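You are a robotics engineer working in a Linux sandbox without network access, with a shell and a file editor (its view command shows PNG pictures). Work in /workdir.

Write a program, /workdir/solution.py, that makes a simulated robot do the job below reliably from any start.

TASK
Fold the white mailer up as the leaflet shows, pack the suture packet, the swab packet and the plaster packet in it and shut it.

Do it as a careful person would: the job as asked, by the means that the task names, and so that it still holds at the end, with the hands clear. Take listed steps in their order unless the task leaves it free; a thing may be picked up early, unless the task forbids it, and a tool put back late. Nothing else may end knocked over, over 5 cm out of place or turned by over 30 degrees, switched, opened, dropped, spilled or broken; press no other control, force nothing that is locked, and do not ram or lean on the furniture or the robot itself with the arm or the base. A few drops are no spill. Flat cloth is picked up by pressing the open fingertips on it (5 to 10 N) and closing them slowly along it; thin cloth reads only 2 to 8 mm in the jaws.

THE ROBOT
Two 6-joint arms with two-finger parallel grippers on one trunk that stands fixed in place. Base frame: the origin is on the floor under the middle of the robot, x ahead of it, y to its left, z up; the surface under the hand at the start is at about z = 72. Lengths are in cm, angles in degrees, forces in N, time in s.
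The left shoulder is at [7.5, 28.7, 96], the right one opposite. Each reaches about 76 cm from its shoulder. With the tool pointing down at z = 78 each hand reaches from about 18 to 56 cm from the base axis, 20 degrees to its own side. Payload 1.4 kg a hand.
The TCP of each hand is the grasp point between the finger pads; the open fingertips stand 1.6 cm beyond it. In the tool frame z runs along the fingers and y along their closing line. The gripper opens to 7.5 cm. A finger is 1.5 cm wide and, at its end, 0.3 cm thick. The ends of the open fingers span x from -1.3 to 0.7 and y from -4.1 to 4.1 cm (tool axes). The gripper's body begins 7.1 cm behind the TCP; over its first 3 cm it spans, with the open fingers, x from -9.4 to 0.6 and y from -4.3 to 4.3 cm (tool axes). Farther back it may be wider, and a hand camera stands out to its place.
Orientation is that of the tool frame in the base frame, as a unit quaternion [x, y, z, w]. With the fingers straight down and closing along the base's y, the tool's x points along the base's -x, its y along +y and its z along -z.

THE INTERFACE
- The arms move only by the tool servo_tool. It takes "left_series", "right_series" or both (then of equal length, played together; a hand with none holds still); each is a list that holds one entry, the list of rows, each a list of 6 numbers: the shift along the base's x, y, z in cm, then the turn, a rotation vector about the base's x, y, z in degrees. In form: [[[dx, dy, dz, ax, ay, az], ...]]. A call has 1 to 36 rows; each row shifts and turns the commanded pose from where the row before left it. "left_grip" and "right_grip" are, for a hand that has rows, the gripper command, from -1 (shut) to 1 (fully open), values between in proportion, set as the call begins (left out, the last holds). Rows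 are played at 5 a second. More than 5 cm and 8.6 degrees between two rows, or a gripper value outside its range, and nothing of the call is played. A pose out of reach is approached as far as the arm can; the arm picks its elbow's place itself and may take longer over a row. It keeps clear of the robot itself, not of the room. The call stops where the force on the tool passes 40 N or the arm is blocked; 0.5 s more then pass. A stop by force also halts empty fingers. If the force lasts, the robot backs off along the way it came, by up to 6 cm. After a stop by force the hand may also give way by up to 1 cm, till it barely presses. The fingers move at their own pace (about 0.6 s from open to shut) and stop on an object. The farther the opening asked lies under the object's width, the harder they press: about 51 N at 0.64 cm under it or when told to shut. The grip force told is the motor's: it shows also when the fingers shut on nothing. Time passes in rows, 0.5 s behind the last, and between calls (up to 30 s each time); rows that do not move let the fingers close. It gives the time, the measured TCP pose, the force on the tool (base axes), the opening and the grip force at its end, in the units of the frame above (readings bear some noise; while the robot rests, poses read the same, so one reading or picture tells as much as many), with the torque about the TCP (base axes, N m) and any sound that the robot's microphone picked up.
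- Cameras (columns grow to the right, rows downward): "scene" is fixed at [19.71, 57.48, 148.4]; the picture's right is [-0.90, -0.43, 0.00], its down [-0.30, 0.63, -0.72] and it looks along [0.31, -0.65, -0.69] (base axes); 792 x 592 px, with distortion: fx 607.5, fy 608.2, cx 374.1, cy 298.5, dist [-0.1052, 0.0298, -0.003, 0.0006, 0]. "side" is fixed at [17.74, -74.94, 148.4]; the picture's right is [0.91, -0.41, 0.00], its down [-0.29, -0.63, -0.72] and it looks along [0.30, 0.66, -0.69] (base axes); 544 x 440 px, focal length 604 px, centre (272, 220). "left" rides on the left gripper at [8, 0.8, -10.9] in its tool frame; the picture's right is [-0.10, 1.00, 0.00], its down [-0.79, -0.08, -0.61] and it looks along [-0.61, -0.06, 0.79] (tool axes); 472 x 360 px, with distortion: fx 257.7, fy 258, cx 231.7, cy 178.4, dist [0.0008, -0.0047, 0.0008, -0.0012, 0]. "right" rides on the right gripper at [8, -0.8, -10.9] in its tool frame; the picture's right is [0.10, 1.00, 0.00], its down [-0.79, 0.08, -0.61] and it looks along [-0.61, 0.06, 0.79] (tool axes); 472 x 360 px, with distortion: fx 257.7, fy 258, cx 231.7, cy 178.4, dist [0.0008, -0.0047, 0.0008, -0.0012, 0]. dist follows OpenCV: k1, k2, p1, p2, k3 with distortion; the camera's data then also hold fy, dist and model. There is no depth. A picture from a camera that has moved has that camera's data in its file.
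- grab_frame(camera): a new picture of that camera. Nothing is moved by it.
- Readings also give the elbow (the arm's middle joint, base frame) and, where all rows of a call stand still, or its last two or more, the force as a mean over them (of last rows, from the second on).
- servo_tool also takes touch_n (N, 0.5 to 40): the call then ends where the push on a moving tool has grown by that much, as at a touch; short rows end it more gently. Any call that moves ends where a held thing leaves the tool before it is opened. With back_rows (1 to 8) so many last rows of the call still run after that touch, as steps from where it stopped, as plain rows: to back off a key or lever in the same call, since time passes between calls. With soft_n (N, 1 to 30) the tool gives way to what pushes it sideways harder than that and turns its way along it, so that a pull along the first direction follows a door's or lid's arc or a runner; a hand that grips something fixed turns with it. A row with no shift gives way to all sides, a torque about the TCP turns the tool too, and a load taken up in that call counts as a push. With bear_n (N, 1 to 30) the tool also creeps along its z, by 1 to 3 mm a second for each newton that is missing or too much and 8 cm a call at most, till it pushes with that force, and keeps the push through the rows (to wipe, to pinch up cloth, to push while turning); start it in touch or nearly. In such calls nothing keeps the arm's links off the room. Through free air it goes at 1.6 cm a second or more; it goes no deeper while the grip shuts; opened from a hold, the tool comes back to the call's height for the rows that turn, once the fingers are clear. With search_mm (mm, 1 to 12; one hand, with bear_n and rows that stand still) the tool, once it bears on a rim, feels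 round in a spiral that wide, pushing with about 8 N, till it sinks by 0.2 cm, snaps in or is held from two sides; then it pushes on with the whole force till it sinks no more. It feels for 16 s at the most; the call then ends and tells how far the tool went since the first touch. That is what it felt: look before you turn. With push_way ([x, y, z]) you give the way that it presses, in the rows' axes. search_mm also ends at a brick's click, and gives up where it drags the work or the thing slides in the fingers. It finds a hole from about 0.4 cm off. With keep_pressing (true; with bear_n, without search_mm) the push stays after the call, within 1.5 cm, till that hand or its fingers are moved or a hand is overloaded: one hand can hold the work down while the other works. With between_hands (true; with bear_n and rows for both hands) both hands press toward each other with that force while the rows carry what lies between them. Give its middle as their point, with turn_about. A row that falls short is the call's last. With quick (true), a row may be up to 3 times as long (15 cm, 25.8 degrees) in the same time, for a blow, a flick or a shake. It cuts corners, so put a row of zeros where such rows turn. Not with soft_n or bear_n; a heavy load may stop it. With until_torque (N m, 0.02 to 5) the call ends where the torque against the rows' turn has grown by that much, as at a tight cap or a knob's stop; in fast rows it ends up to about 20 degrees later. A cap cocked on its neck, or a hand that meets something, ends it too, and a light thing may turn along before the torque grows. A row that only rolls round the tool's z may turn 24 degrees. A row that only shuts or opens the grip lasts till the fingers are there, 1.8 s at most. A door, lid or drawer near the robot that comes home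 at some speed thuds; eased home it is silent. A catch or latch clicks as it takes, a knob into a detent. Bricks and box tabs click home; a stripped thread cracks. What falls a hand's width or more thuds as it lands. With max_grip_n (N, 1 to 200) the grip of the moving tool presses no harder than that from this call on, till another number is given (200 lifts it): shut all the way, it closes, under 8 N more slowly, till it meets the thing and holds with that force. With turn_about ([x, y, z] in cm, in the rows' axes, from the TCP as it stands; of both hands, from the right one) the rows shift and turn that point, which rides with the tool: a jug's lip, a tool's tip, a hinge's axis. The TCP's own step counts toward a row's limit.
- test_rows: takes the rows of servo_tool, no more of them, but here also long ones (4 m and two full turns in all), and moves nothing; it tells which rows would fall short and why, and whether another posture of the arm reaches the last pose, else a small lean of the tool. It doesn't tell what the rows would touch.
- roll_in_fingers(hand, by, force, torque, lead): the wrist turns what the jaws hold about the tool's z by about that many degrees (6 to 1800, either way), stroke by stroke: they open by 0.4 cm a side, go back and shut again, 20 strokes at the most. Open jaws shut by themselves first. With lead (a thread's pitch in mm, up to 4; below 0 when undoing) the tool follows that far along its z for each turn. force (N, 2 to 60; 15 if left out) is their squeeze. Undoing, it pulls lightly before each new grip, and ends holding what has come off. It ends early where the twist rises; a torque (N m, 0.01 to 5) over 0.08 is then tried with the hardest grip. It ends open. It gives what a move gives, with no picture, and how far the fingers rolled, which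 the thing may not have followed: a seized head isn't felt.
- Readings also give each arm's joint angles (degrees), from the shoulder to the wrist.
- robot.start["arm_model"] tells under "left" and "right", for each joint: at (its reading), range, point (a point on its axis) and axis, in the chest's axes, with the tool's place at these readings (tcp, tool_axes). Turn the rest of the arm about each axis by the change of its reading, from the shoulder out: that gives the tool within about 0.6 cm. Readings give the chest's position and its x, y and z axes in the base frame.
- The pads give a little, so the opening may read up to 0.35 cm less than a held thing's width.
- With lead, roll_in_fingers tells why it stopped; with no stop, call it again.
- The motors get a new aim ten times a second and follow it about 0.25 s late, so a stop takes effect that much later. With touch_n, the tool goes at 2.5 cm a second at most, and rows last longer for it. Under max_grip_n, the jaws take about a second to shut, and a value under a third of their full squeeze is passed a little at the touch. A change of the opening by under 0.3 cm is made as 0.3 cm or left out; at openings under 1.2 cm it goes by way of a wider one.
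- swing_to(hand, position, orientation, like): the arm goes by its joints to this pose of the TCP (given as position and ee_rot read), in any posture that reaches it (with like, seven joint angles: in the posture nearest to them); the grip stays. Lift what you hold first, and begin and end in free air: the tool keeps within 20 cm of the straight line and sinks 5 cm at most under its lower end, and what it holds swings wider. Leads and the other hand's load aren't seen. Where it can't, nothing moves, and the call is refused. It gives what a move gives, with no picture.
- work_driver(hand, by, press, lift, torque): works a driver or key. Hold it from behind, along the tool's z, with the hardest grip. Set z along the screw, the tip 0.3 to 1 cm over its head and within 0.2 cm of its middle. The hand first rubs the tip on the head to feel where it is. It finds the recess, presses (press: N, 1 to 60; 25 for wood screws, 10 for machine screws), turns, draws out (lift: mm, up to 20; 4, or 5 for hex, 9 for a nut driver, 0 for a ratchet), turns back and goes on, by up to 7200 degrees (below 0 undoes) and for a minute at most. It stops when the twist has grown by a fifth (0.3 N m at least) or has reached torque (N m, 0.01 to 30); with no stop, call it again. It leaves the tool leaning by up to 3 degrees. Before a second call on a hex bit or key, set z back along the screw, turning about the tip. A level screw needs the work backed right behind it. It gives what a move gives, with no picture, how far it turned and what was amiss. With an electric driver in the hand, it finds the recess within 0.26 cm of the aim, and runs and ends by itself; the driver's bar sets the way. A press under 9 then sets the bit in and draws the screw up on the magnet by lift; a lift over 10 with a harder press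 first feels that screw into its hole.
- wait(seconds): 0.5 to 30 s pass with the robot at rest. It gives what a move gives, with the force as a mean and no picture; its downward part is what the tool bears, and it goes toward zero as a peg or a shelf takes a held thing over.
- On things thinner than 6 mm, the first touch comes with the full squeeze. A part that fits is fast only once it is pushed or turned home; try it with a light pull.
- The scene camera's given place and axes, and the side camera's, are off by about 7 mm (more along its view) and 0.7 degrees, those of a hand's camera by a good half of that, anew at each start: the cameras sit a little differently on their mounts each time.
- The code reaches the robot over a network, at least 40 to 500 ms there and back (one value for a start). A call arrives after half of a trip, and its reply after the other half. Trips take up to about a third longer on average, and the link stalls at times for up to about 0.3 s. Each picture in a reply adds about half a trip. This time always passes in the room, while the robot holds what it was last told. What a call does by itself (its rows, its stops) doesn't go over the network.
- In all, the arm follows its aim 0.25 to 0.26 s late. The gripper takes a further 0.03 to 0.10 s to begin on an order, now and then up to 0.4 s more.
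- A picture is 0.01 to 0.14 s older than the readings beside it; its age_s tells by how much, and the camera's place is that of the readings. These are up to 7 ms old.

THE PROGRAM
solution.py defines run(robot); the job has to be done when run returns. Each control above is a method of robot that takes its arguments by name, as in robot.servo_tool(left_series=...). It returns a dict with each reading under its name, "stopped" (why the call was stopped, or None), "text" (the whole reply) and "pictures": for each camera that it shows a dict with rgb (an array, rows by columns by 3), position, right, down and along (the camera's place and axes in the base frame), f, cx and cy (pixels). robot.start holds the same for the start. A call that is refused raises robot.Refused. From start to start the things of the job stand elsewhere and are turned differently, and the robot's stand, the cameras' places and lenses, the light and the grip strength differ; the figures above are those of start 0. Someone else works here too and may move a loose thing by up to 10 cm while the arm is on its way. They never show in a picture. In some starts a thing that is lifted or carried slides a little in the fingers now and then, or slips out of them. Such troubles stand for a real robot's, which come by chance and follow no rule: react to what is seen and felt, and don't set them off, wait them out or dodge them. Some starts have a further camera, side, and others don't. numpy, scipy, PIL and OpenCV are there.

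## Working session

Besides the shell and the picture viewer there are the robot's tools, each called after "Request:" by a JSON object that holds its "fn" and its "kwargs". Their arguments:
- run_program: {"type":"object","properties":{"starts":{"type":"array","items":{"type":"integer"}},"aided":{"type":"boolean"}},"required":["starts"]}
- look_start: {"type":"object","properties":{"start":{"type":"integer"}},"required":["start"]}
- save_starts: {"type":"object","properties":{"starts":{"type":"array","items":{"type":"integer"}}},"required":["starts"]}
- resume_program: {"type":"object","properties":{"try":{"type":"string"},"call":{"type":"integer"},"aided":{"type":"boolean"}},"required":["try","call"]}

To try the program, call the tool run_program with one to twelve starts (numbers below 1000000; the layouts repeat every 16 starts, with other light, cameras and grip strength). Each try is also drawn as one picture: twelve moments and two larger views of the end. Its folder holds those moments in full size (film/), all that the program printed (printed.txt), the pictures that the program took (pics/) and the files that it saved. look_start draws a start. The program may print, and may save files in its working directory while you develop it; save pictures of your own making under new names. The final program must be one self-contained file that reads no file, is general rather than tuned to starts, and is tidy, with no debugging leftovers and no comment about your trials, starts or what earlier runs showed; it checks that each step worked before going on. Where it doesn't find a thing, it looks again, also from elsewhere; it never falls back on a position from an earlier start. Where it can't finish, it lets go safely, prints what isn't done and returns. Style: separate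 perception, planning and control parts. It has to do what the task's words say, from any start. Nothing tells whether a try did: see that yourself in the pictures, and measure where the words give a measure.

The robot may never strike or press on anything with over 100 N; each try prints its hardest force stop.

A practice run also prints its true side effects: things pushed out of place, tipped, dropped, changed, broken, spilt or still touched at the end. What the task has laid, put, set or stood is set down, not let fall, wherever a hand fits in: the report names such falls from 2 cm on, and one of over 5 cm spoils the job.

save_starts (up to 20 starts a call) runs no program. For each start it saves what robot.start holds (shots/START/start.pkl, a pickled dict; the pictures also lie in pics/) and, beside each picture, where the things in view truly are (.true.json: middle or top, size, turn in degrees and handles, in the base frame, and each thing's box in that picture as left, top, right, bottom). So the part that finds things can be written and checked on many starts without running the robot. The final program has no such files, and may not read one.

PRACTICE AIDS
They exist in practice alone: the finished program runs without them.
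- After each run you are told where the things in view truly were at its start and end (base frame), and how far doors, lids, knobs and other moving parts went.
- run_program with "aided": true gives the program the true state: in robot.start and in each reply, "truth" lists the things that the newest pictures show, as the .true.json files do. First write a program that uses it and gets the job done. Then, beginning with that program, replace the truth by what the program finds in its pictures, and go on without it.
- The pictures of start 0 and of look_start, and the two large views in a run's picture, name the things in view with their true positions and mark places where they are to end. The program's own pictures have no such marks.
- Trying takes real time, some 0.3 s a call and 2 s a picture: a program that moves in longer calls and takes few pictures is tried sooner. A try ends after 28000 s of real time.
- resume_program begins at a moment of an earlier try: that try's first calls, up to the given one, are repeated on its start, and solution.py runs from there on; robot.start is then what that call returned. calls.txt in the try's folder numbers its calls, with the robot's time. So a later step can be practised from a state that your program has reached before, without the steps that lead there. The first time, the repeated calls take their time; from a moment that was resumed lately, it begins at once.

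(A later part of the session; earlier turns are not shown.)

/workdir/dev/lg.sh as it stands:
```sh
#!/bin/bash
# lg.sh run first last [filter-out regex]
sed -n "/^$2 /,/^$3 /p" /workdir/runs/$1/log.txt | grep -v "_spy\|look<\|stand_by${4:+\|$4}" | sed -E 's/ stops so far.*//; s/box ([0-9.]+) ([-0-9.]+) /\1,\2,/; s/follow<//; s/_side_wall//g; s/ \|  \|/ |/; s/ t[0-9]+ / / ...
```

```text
truly, at the end (base frame, cm): white mailer middle [37.6, -2.3, 76.8], turned -124.0 degrees; suture packet middle [52.8, 32.6, 72.8], turned -1.0 degrees; white mailer inside top [37.6, -2.3, 77.2], turned -124.0 degrees; swab packet middle [58.1, 25.6, 72.8], turned 179.0 degrees; plaster packet middle [38.5, -48.3, 72.8], turned 135.0 degrees; white mailer right lid wing middle [27.4, -8.2, 89.8], turned to 0.0 degrees (shut 90.0, open 0.0); white mailer left lid wing middle [39.0, 9.4, 89.8], turned to 0.6 degrees (shut 90.0, open 0.0); white mailer right inner wall middle [23.9, -14.4, 79.6], turned to 18.3 degrees (shut 90.0, open 0.0); white mailer right wall top middle [26.9, -13.5, 78.4], turned to 1.2 degrees (shut 90.0, open 0.0); hank block middle [38.8, 43.5, 73.4], turned -90.0 degrees; white mailer right back ear middle [31.5, -9.7, 82.0], turned to 77.0 degrees (shut 90.0, open 0.0); white mailer tuck flap middle [28.5, 3.7, 95.5], turned to 0.0 degrees (shut 90.0, open 0.0); white mailer right outer wall middle [29.8, -11.7, 77.5], turned to 27.6 degrees (shut 90.0, open 0.0); white mailer lid middle [33.2, 0.6, 89.8], turned to 0.7 degrees (shut 90.0, open 0.0); white mailer left back ear middle [42.1, 6.3, 82.1], turned to 73.8 degrees (shut 90.0, open 0.0); white mailer left inner wall middle [47.8, 14.1, 77.2], turned to 14.1 degrees (shut 90.0, open 0.0)
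truly, parts that move: white mailer right inner wall turns from 90 (shut) to 0 (open) degrees: -0 at the start, -0 to 30 on the way, 18.3 at the end; white mailer right wall top turns from 90 (shut) to 0 (open) degrees: -0 at the start, -4.7 to 6.8 on the way, 1.2 at the end; white mailer front wall turns from 90 (shut) to 0 (open) degrees: 0 at the start, 0 to 122.1 on the way, 59 at the end; white mailer right outer wall turns from 90 (shut) to 0 (open) degrees: -0 at the start, -2.3 to 63.9 on the way, 27.6 at the end; white mailer right back ear turns from 90 (shut) to 0 (open) degrees: 0 at the start, -13.2 to 141.2 on the way, 77 at the end; white mailer right front ear turns from 90 (shut) to 0 (open) degrees: -0 at the start, -1.4 to 152 on the way, 81.3 at the end; white mailer left front ear turns from 90 (shut) to 0 (open) degrees: -0 at the start, -1.3 to 146.5 on the way, 38.2 at the end; white mailer right lid wing turns from 90 (shut) to 0 (open) degrees: 0 at the start, 0 to 0 on the way, 0 at the end
laying the mailer straight: stopped in row 1 (right hand): the force on the tool passed its limit at 40 N (the readings are from after the stop); the commanded pose is now the measured one
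locking a side wall: the mailer is not seen clearly
GAVE UP finding the mailer again

start 59: the program ran to its end; ended at 1860 s after 667 calls; force stops 0; side effects: none; picture: runs/054_start59/film.png
truly, at the start (base frame, cm): white mailer middle [44.1, -11.8, 72.1], turned -88.0 degrees; suture packet middle [49.0, 23.5, 72.8], turned 33.0 degrees; white mailer inside top [44.5, -11.8, 72.3], turned -88.0 degrees; swab packet middle [56.5, 11.1, 72.8], turned 153.0 degrees; plaster packet middle [56.6, -41.6, 72.8], turned 8.0 degrees; white mailer right front ear middle [36.0, -23.4, 72.1], turned to -0.0 degrees (shut 90.0, open 0.0); white mailer left front ear middle [35.4, -0.7, 72.1], turned to -0.0 degrees (shut 90.0, open 0.0); white mailer front wall middle [35.6, -12.0, 72.1], turned to -0.0 degrees (shut 90.0, open 0.0); white mailer left inner wall middle [43.5, 7.6, 72.1], turned to 0.0 degrees (shut 90.0, open 0.0); white mailer right outer wall middle [44.5, -24.3, 72.1], turned to -0.0 degrees (shut 90.0, open 0.0); white mailer left wall top middle [43.6, 4.2, 72.1], turned to 0.0 degrees (shut 90.0, open 0.0); white mailer right wall top middle [44.6, -27.8, 72.1], turned to 0.0 degrees (shut 90.0, open 0.0); white mailer left outer wall middle [43.7, 0.7, 72.1], turned to -0.0 degrees (shut 90.0, open 0.0); white mailer right inner wall middle [44.7, -31.2, 72.1], turned to 0.0 degrees (shut 90.0, open 0.0); white mailer right back ear middle [52.8, -22.9, 72.1], turned to 0.0 degrees (shut 90.0, open 0.0); white mailer left back ear middle [52.2, -0.2, 72.1], turned to 0.0 degrees (shut 90.0, open 0.0)
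truly, at the end (base frame, cm): white mailer middle [43.2, -0.4, 72.1], turned -96.0 degrees; suture packet middle [45.2, -0.7, 73.1], turned -96.0 degrees; white mailer inside top [43.6, -0.5, 72.3], turned -96.0 degrees; swab packet middle [44.8, -0.7, 74.7], turned 84.0 degrees; plaster packet middle [44.4, -1.3, 76.3], turned 84.0 degrees; suture hank middle [43.8, 36.1, 75.7], turned -90.0 degrees; suture hank middle [43.8, 39.1, 75.7], turned -90.0 degrees; hank block middle [43.8, 43.5, 73.4], turned -90.0 degrees; white mailer right wall top middle [42.3, -9.4, 78.4], turned to 94.0 degrees (shut 90.0, open 0.0); white mailer right front ear middle [39.3, -9.1, 75.2], turned to 89.5 degrees (shut 90.0, open 0.0); white mailer left wall top middle [44.1, 8.5, 78.5], turned to 80.9 degrees (shut 90.0, open 0.0); white mailer right outer wall middle [42.3, -9.8, 75.3], turned to 89.6 degrees (shut 90.0, open 0.0); white mailer left front ear middle [41.0, 8.8, 75.2], turned to 89.5 degrees (shut 90.0, open 0.0); white mailer right inner wall middle [42.3, -9.0, 75.3], turned to 85.3 degrees (shut 90.0, open 0.0); white mailer right lid wing middle [42.5, -8.5, 75.9], turned to 93.2 degrees (shut 90.0, open 0.0); white mailer right back ear middle [45.2, -9.7, 75.1], turned to 89.5 degrees (shut 90.0, open 0.0)
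truly, parts that move: white mailer right front ear turns from 90 (shut) to 0 (open) degrees: -0 at the start, -0 to 150.6 on the way, 89.5 at the end; white mailer left front ear turns from 90 (shut) to 0 (open) degrees: -0 at the start, -0 to 145.5 on the way, 89.5 at the end; white mailer front wall turns from 90 (shut) to 0 (open) degrees: -0 at the start, -0 to 131.9 on the way, 89.2 at the end; white mailer left inner wall turns from 90 (shut) to 0 (open) degrees: 0 at the start, 0 to 99.7 on the way, 98.4 at the end; white mailer right outer wall turns from 90 (shut) to 0 (open) degrees: -0 at the start, -3.2 to 90.4 on the way, 89.6 at the end; white mailer left wall top turns from 90 (shut) to 0 (open) degrees: 0 at the start, -5.4 to 99.1 on the way, 80.9 at the end; white mailer right wall top turns from 90 (shut) to 0 (open) degrees: 0 at the start, -5.5 to 94.6 on the way, 94 at the end; white mailer left outer wall turns from 90 (shut) to 0 (open) degrees: -0 at the start, -1.7 to 90.4 on the way, 89.6 at the end
moving the suture packet aside: the suture packet is not in the fingers
locking a side wall: stopped in row 5 (right hand): the arm was blocked (hand on something outside); the commanded pose is now the measured one
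DONE

start 53: the program ran to its end; ended at 1342 s after 509 calls; force stops 0; side effects: none; picture: runs/054_start53/film.png
truly, at the start (base frame, cm): white mailer middle [40.7, 7.5, 72.1], turned -67.0 degrees; suture packet middle [37.7, 42.0, 72.8], turned -28.0 degrees; white mailer inside top [41.1, 7.7, 72.3], turned -67.0 degrees; swab packet middle [54.5, 36.7, 72.8], turned -62.0 degrees; plaster packet middle [52.9, -21.1, 72.8], turned -138.0 degrees; white mailer left inner wall middle [33.1, 25.3, 72.1], turned to 0.0 degrees (shut 90.0, open 0.0); white mailer left wall top middle [34.4, 22.2, 72.1], turned to 0.0 degrees (shut 90.0, open 0.0); white mailer front wall middle [32.8, 4.1, 72.1], turned to 0.0 degrees (shut 90.0, open 0.0); white mailer right front ear middle [37.4, -6.3, 72.1], turned to -0.0 degrees (shut 90.0, open 0.0); white mailer left outer wall middle [35.8, 19.0, 72.1], turned to -0.0 degrees (shut 90.0, open 0.0); suture hank middle [28.8, 51.1, 75.7], turned -90.0 degrees; white mailer left back ear middle [43.9, 21.3, 72.1], turned to 0.0 degrees (shut 90.0, open 0.0); white mailer left front ear middle [28.5, 14.6, 72.1], turned to -0.0 degrees (shut 90.0, open 0.0); white mailer right outer wall middle [45.6, -4.0, 72.1], turned to -0.0 degrees (shut 90.0, open 0.0); suture hank middle [28.8, 54.1, 75.7], turned -90.0 degrees; white mailer right wall top middle [47.0, -7.2, 72.1], turned to 0.0 degrees (shut 90.0, open 0.0)
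truly, at the end (base frame, cm): white mailer middle [41.2, 0.8, 72.1], turned -94.0 degrees; suture packet middle [43.6, 0.4, 73.1], turned -95.0 degrees; white mailer inside top [41.6, 0.8, 72.3], turned -94.0 degrees; swab packet middle [43.1, 1.3, 74.7], turned -95.0 degrees; plaster packet middle [42.2, -0.2, 76.3], turned -94.0 degrees; suture hank middle [28.8, 51.1, 75.7], turned -90.0 degrees; suture hank middle [28.8, 54.1, 75.7], turned -90.0 degrees; suture hank middle [28.8, 57.1, 75.7], turned -90.0 degrees; white mailer left wall top middle [41.9, 9.8, 78.4], turned to 93.0 degrees (shut 90.0, open 0.0); white mailer left front ear middle [38.9, 10.0, 75.2], turned to 89.5 degrees (shut 90.0, open 0.0); white mailer right wall top middle [40.5, -8.2, 78.4], turned to 94.1 degrees (shut 90.0, open 0.0); white mailer left outer wall middle [41.9, 10.1, 75.3], turned to 89.6 degrees (shut 90.0, open 0.0); white mailer left lid wing middle [41.9, 8.9, 76.1], turned to 93.0 degrees (shut 90.0, open 0.0); suture hank middle [28.8, 60.1, 75.7], turned -90.0 degrees; white mailer left inner wall middle [41.9, 9.4, 75.3], turned to 86.3 degrees (shut 90.0, open 0.0); white mailer right front ear middle [37.5, -7.9, 75.2], turned to 89.5 degrees (shut 90.0, open 0.0)
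truly, parts that move: white mailer left inner wall turns from 90 (shut) to 0 (open) degrees: 0 at the start, 0 to 111.1 on the way, 86.3 at the end; white mailer left wall top turns from 90 (shut) to 0 (open) degrees: 0 at the start, -5.2 to 94.5 on the way, 93 at the end; white mailer front wall turns from 90 (shut) to 0 (open) degrees: 0 at the start, 0 to 138.1 on the way, 89.1 at the end; white mailer right front ear turns from 90 (shut) to 0 (open) degrees: -0 at the start, -4.5 to 149.8 on the way, 89.5 at the end; white mailer left outer wall turns from 90 (shut) to 0 (open) degrees: -0 at the start, -1.5 to 90.4 on the way, 89.6 at the end; white mailer left back ear turns from 90 (shut) to 0 (open) degrees: 0 at the start, -5.2 to 139.6 on the way, 89.5 at the end; white mailer left front ear turns from 90 (shut) to 0 (open) degrees: -0 at the start, -4.4 to 145 on the way, 89.5 at the end; white mailer right outer wall turns from 90 (shut) to 0 (open) degrees: -0 at the start, -2.8 to 90.4 on the way, 89.6 at the end
moving the plaster packet aside: the plaster packet is not in the fingers
DONE

start 55: the program ran to its end; ended at 834 s after 265 calls; force stops 0; side effects: none; picture: runs/054_start55/film.png
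truly, at the start (base frame, cm): white mailer middle [38.3, -6.4, 72.1], turned -110.0 degrees; suture packet middle [30.8, 24.3, 72.8], turned 155.0 degrees; white mailer inside top [38.7, -6.6, 72.3], turned -110.0 degrees; swab packet middle [50.4, 27.7, 72.8], turned 53.0 degrees; plaster packet middle [54.0, -43.2, 72.8], turned -11.0 degrees; white mailer left front ear middle [34.2, 7.1, 72.1], turned to -0.0 degrees (shut 90.0, open 0.0); white mailer left inner wall middle [44.8, 11.9, 72.1], turned to 0.0 degrees (shut 90.0, open 0.0); white mailer left wall top middle [43.7, 8.6, 72.1], turned to 0.0 degrees (shut 90.0, open 0.0); white mailer left outer wall middle [42.5, 5.3, 72.1], turned to -0.0 degrees (shut 90.0, open 0.0); white mailer left back ear middle [50.0, 1.5, 72.1], turned to 0.0 degrees (shut 90.0, open 0.0); white mailer front wall middle [30.3, -3.6, 72.1], turned to 0.0 degrees (shut 90.0, open 0.0); white mailer back wall middle [46.4, -9.3, 72.1], turned to -0.0 degrees (shut 90.0, open 0.0); suture hank middle [28.8, 41.1, 75.7], turned -90.0 degrees; white mailer left lid wing middle [57.8, -2.2, 72.1], turned to 0.0 degrees (shut 90.0, open 0.0); suture hank middle [28.8, 44.1, 75.7], turned -90.0 degrees; white mailer right inner wall middle [31.8, -24.7, 72.1], turned to 0.0 degrees (shut 90.0, open 0.0)
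truly, at the end (base frame, cm): white mailer middle [38.9, -2.5, 77.1], turned -125.0 degrees; suture packet middle [40.2, 34.7, 72.8], turned -180.0 degrees; white mailer inside top [38.9, -2.5, 77.5], turned -125.0 degrees; swab packet middle [53.4, 30.6, 72.8], turned 0.0 degrees; plaster packet middle [54.0, -43.2, 72.8], turned -11.0 degrees; suture hank middle [28.8, 41.1, 75.7], turned -90.0 degrees; suture hank middle [28.8, 44.1, 75.7], turned -90.0 degrees; white mailer left lid wing middle [39.2, 10.1, 89.2], turned to 0.4 degrees (shut 90.0, open 0.0); white mailer right inner wall middle [24.6, -13.7, 79.4], turned to 19.8 degrees (shut 90.0, open 0.0); white mailer right lid wing middle [27.2, -7.2, 89.2], turned to 0.0 degrees (shut 90.0, open 0.0); white mailer right wall top middle [27.8, -13.2, 78.4], turned to 1.3 degrees (shut 90.0, open 0.0); white mailer tuck flap middle [28.0, 5.1, 94.0], turned to -0.0 degrees (shut 90.0, open 0.0); white mailer right back ear middle [32.2, -9.3, 82.1], turned to 79.6 degrees (shut 90.0, open 0.0); hank block middle [28.8, 48.5, 73.4], turned -90.0 degrees; white mailer right outer wall middle [30.8, -11.6, 77.7], turned to 29.4 degrees (shut 90.0, open 0.0); domed lid middle [43.3, 50.0, 75.5], turned -90.0 degrees
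truly, parts that move: white mailer left front ear turns from 90 (shut) to 0 (open) degrees: -0 at the start, -1.2 to 146.9 on the way, 39.8 at the end; white mailer left inner wall turns from 90 (shut) to 0 (open) degrees: 0 at the start, 0 to 52 on the way, 14.1 at the end; white mailer left wall top turns from 90 (shut) to 0 (open) degrees: 0 at the start, -5.5 to 0.4 on the way, -1.3 at the end; white mailer left outer wall turns from 90 (shut) to 0 (open) degrees: -0 at the start, -1.8 to 1.5 on the way, 1.2 at the end; white mailer left back ear turns from 90 (shut) to 0 (open) degrees: 0 at the start, -12.1 to 135.7 on the way, 74.8 at the end; white mailer front wall turns from 90 (shut) to 0 (open) degrees: 0 at the start, 0 to 134.7 on the way, 66.5 at the end; white mailer back wall turns from 90 (shut) to 0 (open) degrees: -0 at the start, -0.1 to 143 on the way, 75.3 at the end; white mailer left lid wing turns from 90 (shut) to 0 (open) degrees: 0 at the start, 0 to 0.6 on the way, 0.4 at the end
locking a side wall: the mailer is not seen clearly
GAVE UP finding the mailer again

start 61: the program ran to its end; ended at 1412 s after 538 calls; force stops 0; side effects: none; picture: runs/054_start61/film.png
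truly, at the start (base frame, cm): white mailer middle [36.0, -3.9, 72.1], turned -109.0 degrees; suture packet middle [47.2, 28.4, 72.8], turned 91.0 degrees; white mailer inside top [36.4, -4.0, 72.3], turned -109.0 degrees; swab packet middle [31.7, 24.3, 72.8], turned -169.0 degrees; plaster packet middle [48.3, -36.0, 72.8], turned 153.0 degrees; white mailer left inner wall middle [42.2, 14.5, 72.1], turned to 0.0 degrees (shut 90.0, open 0.0); white mailer left wall top middle [41.1, 11.3, 72.1], turned to 0.0 degrees (shut 90.0, open 0.0); white mailer left front ear middle [31.7, 9.6, 72.1], turned to -0.0 degrees (shut 90.0, open 0.0); white mailer left outer wall middle [40.0, 8.0, 72.1], turned to -0.0 degrees (shut 90.0, open 0.0); white mailer left back ear middle [47.6, 4.2, 72.1], turned to 0.0 degrees (shut 90.0, open 0.0); white mailer right front ear middle [24.4, -12.0, 72.1], turned to -0.0 degrees (shut 90.0, open 0.0); white mailer front wall middle [28.0, -1.2, 72.1], turned to 0.0 degrees (shut 90.0, open 0.0); white mailer right outer wall middle [32.0, -15.7, 72.1], turned to -0.0 degrees (shut 90.0, open 0.0); white mailer right wall top middle [30.9, -19.0, 72.1], turned to 0.0 degrees (shut 90.0, open 0.0); white mailer right inner wall middle [29.8, -22.3, 72.1], turned to 0.0 degrees (shut 90.0, open 0.0); white mailer right back ear middle [40.4, -17.3, 72.1], turned to 0.0 degrees (shut 90.0, open 0.0)
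truly, at the end (base frame, cm): white mailer middle [41.9, -5.8, 72.1], turned -92.0 degrees; swab packet middle [43.4, -5.3, 74.7], turned 86.0 degrees; plaster packet middle [42.9, -6.4, 76.3], turned -93.0 degrees; suture hank middle [33.8, 46.1, 75.7], turned -90.0 degrees; suture hank middle [33.8, 49.1, 75.7], turned -90.0 degrees; white mailer right wall top middle [41.5, -15.0, 78.6], turned to 66.8 degrees (shut 90.0, open 0.0); suture hank middle [33.8, 52.1, 75.7], turned -90.0 degrees; suture hank middle [33.8, 55.1, 75.7], turned -90.0 degrees; white mailer right outer wall middle [41.5, -15.3, 75.3], turned to 88.0 degrees (shut 90.0, open 0.0); white mailer right inner wall middle [41.6, -13.3, 76.0], turned to 87.6 degrees (shut 90.0, open 0.0); white mailer right lid wing middle [41.7, -13.0, 76.2], turned to 116.9 degrees (shut 90.0, open 0.0); hank block middle [33.8, 53.5, 73.4], turned -90.0 degrees; suture hank middle [33.8, 58.1, 75.7], turned -90.0 degrees; suture hank middle [33.8, 61.1, 75.7], turned -90.0 degrees; white mailer lid middle [41.9, -5.8, 78.2], turned to 91.4 degrees (shut 90.0, open 0.0); white mailer front wall middle [36.4, -5.6, 75.3], turned to 89.1 degrees (shut 90.0, open 0.0)
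truly, parts that move: white mailer left inner wall turns from 90 (shut) to 0 (open) degrees: 0 at the start, 0 to 108.8 on the way, 99.7 at the end; white mailer left wall top turns from 90 (shut) to 0 (open) degrees: 0 at the start, -5.4 to 80.6 on the way, 79.6 at the end; white mailer left front ear turns from 90 (shut) to 0 (open) degrees: -0 at the start, -2.5 to 143.8 on the way, 89.5 at the end; white mailer left outer wall turns from 90 (shut) to 0 (open) degrees: -0 at the start, -1.7 to 90.4 on the way, 89.6 at the end; white mailer left back ear turns from 90 (shut) to 0 (open) degrees: 0 at the start, -11.7 to 132.3 on the way, 89.5 at the end; white mailer right front ear turns from 90 (shut) to 0 (open) degrees: -0 at the start, -2.6 to 149.7 on the way, 89.3 at the end; white mailer front wall turns from 90 (shut) to 0 (open) degrees: 0 at the start, 0 to 136.2 on the way, 89.1 at the end; white mailer right outer wall turns from 90 (shut) to 0 (open) degrees: -0 at the start, -2.7 to 90.4 on the way, 88 at the end
DONE

start 56: the program ran to its end; ended at 1655 s after 544 calls; force stops 0; side effects: none; picture: runs/054_start56/film.png
truly, at the start (base frame, cm): white mailer middle [42.1, -14.9, 72.1], turned -74.0 degrees; suture packet middle [33.6, 25.2, 72.8], turned -100.0 degrees; white mailer inside top [42.5, -14.8, 72.3], turned -74.0 degrees; swab packet middle [52.8, 10.4, 72.8], turned -84.0 degrees; plaster packet middle [39.6, -47.2, 72.8], turned 67.0 degrees; white mailer left inner wall middle [36.8, 3.7, 72.1], turned to -0.0 degrees (shut 90.0, open 0.0); white mailer left wall top middle [37.7, 0.4, 72.1], turned to -0.0 degrees (shut 90.0, open 0.0); white mailer left front ear middle [30.9, -6.3, 72.1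], turned to -0.0 degrees (shut 90.0, open 0.0); white mailer front wall middle [33.9, -17.3, 72.1], turned to 0.0 degrees (shut 90.0, open 0.0); white mailer left outer wall middle [38.7, -2.9, 72.1], turned to -0.0 degrees (shut 90.0, open 0.0); white mailer right front ear middle [37.2, -28.2, 72.1], turned to -0.0 degrees (shut 90.0, open 0.0); white mailer left back ear middle [47.1, -1.7, 72.2], turned to 0.0 degrees (shut 90.0, open 0.0); white mailer right outer wall middle [45.6, -27.0, 72.1], turned to -0.0 degrees (shut 90.0, open 0.0); white mailer back wall middle [50.4, -12.6, 72.2], turned to 0.0 degrees (shut 90.0, open 0.0); white mailer right wall top middle [46.5, -30.3, 72.1], turned to -0.0 degrees (shut 90.0, open 0.0); white mailer right inner wall middle [47.5, -33.6, 72.1], turned to -0.0 degrees (shut 90.0, open 0.0)
truly, at the end (base frame, cm): white mailer middle [42.0, -2.0, 72.1], turned -110.0 degrees; suture packet middle [39.2, 34.7, 72.8], turned 1.0 degrees; white mailer inside top [42.4, -2.1, 72.3], turned -110.0 degrees; swab packet middle [59.9, 27.5, 72.8], turned 1.0 degrees; plaster packet middle [39.6, -47.2, 72.8], turned 67.0 degrees; white mailer right inner wall middle [36.1, -18.6, 77.6], turned to 19.2 degrees (shut 90.0, open 0.0); white mailer right wall top middle [36.9, -16.4, 75.1], turned to 1.2 degrees (shut 90.0, open 0.0); white mailer right lid wing middle [47.6, -15.2, 82.9], turned to 0.0 degrees (shut 90.0, open 0.0); hank block middle [28.8, 48.5, 73.4], turned -90.0 degrees; white mailer right outer wall middle [37.9, -13.5, 73.6], turned to 26.6 degrees (shut 90.0, open 0.0); white mailer right front ear middle [34.1, -9.2, 75.9], turned to 79.7 degrees (shut 90.0, open 0.0); white mailer right back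 ear middle [42.9, -12.5, 75.8], turned to 76.1 degrees (shut 90.0, open 0.0); white mailer left front ear middle [40.3, 10.1, 75.5], turned to 40.7 degrees (shut 90.0, open 0.0); white mailer left inner wall middle [48.5, 16.2, 72.9], turned to 14.4 degrees (shut 90.0, open 0.0); white mailer tuck flap middle [54.0, -6.3, 90.3], turned to -0.0 degrees (shut 90.0, open 0.0); white mailer left wall top middle [47.4, 13.0, 72.2], turned to -1.1 degrees (shut 90.0, open 0.0)
truly, parts that move: white mailer left inner wall turns from 90 (shut) to 0 (open) degrees: -0 at the start, -0 to 50.8 on the way, 14.4 at the end; white mailer left wall top turns from 90 (shut) to 0 (open) degrees: -0 at the start, -5.4 to 1.1 on the way, -1.1 at the end; white mailer left front ear turns from 90 (shut) to 0 (open) degrees: -0 at the start, -1.3 to 152.8 on the way, 40.7 at the end; white mailer front wall turns from 90 (shut) to 0 (open) degrees: 0 at the start, 0 to 119.9 on the way, 57.6 at the end; white mailer left outer wall turns from 90 (shut) to 0 (open) degrees: -0 at the start, -1.6 to 2.3 on the way, 0.3 at the end; white mailer right front ear turns from 90 (shut) to 0 (open) degrees: -0 at the start, -1.3 to 149.5 on the way, 79.7 at the end; white mailer left back ear turns from 90 (shut) to 0 (open) degrees: 0 at the start, -5.1 to 138.8 on the way, 74.9 at the end; white mailer right outer wall turns from 90 (shut) to 0 (open) degrees: -0 at the start, -2.8 to 66.6 on the way, 26.6 at the end
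locking a side wall: the mailer is not seen clearly
locking a side wall: the mailer is not seen clearly
locking a side wall: the mailer is not seen clearly
locking a side wall: the mailer is not seen clearly
locking a side wall: the mailer is not seen clearly
locking a side wall: the mailer is not seen clearly
GAVE UP locking a side wall

start 48: the program ran to its end; ended at 951 s after 332 calls; force stops 0; side effects: none; picture: runs/054_start48/film.png
truly, at the start (base frame, cm): white mailer middle [43.9, -9.8, 72.1], turned -96.0 degrees; suture packet middle [37.3, 21.8, 72.8], turned -168.0 degrees; white mailer inside top [44.3, -9.9, 72.3], turned -96.0 degrees; swab packet middle [52.5, 19.5, 72.8], turned -168.0 degrees; plaster packet middle [55.4, -38.9, 72.8], turned -78.0 degrees; white mailer right front ear middle [34.3, -20.2, 72.1], turned to -0.0 degrees (shut 90.0, open 0.0); white mailer front wall middle [35.5, -8.9, 72.1], turned to 0.0 degrees (shut 90.0, open 0.0); white mailer right outer wall middle [42.5, -22.3, 72.1], turned to -0.0 degrees (shut 90.0, open 0.0); white mailer left front ear middle [36.9, 2.4, 72.1], turned to -0.0 degrees (shut 90.0, open 0.0); white mailer right wall top middle [42.1, -25.7, 72.1], turned to 0.0 degrees (shut 90.0, open 0.0); white mailer left inner wall middle [46.1, 9.5, 72.1], turned to 0.0 degrees (shut 90.0, open 0.0); white mailer left wall top middle [45.7, 6.1, 72.1], turned to 0.0 degrees (shut 90.0, open 0.0); white mailer right inner wall middle [41.8, -29.1, 72.1], turned to 0.0 degrees (shut 90.0, open 0.0); white mailer left outer wall middle [45.4, 2.6, 72.1], turned to -0.0 degrees (shut 90.0, open 0.0); white mailer right back ear middle [51.0, -22.1, 72.1], turned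 to 0.0 degrees (shut 90.0, open 0.0); white mailer back wall middle [52.5, -10.8, 72.1], turned to -0.0 degrees (shut 90.0, open 0.0)
truly, at the end (base frame, cm): white mailer middle [44.2, -6.3, 77.3], turned -125.0 degrees; suture packet middle [50.0, 34.4, 72.8], turned -180.0 degrees; white mailer inside top [44.5, -6.4, 76.9], turned -125.0 degrees; swab packet middle [39.1, 34.4, 72.8], turned 180.0 degrees; plaster packet middle [55.4, -38.9, 72.8], turned -78.0 degrees; white mailer right inner wall middle [37.9, -23.6, 79.0], turned to 19.2 degrees (shut 90.0, open 0.0); white mailer right wall top middle [37.5, -20.3, 78.2], turned to 1.1 degrees (shut 90.0, open 0.0); suture hank middle [38.8, 41.1, 75.7], turned -90.0 degrees; white mailer right front ear middle [40.3, -15.1, 83.0], turned to 78.5 degrees (shut 90.0, open 0.0); white mailer right outer wall middle [38.2, -16.9, 77.7], turned to 25.2 degrees (shut 90.0, open 0.0); hank block middle [38.8, 48.5, 73.4], turned -90.0 degrees; white mailer right back ear middle [42.7, -16.8, 74.5], turned to 78.8 degrees (shut 90.0, open 0.0); white mailer front wall middle [44.5, -6.5, 84.6], turned to 62.7 degrees (shut 90.0, open 0.0); white mailer right lid wing middle [49.0, -22.6, 72.2], turned to 0.1 degrees (shut 90.0, open 0.0); domed lid middle [53.3, 50.0, 75.5], turned -90.0 degrees; white mailer back wall middle [48.3, -9.1, 72.2], turned to 70.3 degrees (shut 90.0, open 0.0)
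truly, parts that move: white mailer right front ear turns from 90 (shut) to 0 (open) degrees: -0 at the start, -0 to 147.3 on the way, 78.5 at the end; white mailer front wall turns from 90 (shut) to 0 (open) degrees: 0 at the start, 0 to 130 on the way, 62.7 at the end; white mailer right outer wall turns from 90 (shut) to 0 (open) degrees: -0 at the start, -2.8 to 61.9 on the way, 25.2 at the end; white mailer left front ear turns from 90 (shut) to 0 (open) degrees: -0 at the start, -0 to 149.5 on the way, 43.3 at the end; white mailer right wall top turns from 90 (shut) to 0 (open) degrees: 0 at the start, -5.3 to 6.2 on the way, 1.1 at the end; white mailer left inner wall turns from 90 (shut) to 0 (open) degrees: 0 at the start, -0.1 to 51.6 on the way, 14 at the end; white mailer left wall top turns from 90 (shut) to 0 (open) degrees: 0 at the start, -5.3 to 1.1 on the way, -1.3 at the end; white mailer right inner wall turns from 90 (shut) to 0 (open) degrees: 0 at the start, 0 to 51.7 on the way, 19.2 at the end
locking a side wall: the mailer is not seen clearly
locking a side wall: the mailer is not seen clearly
GAVE UP finding the mailer again
```

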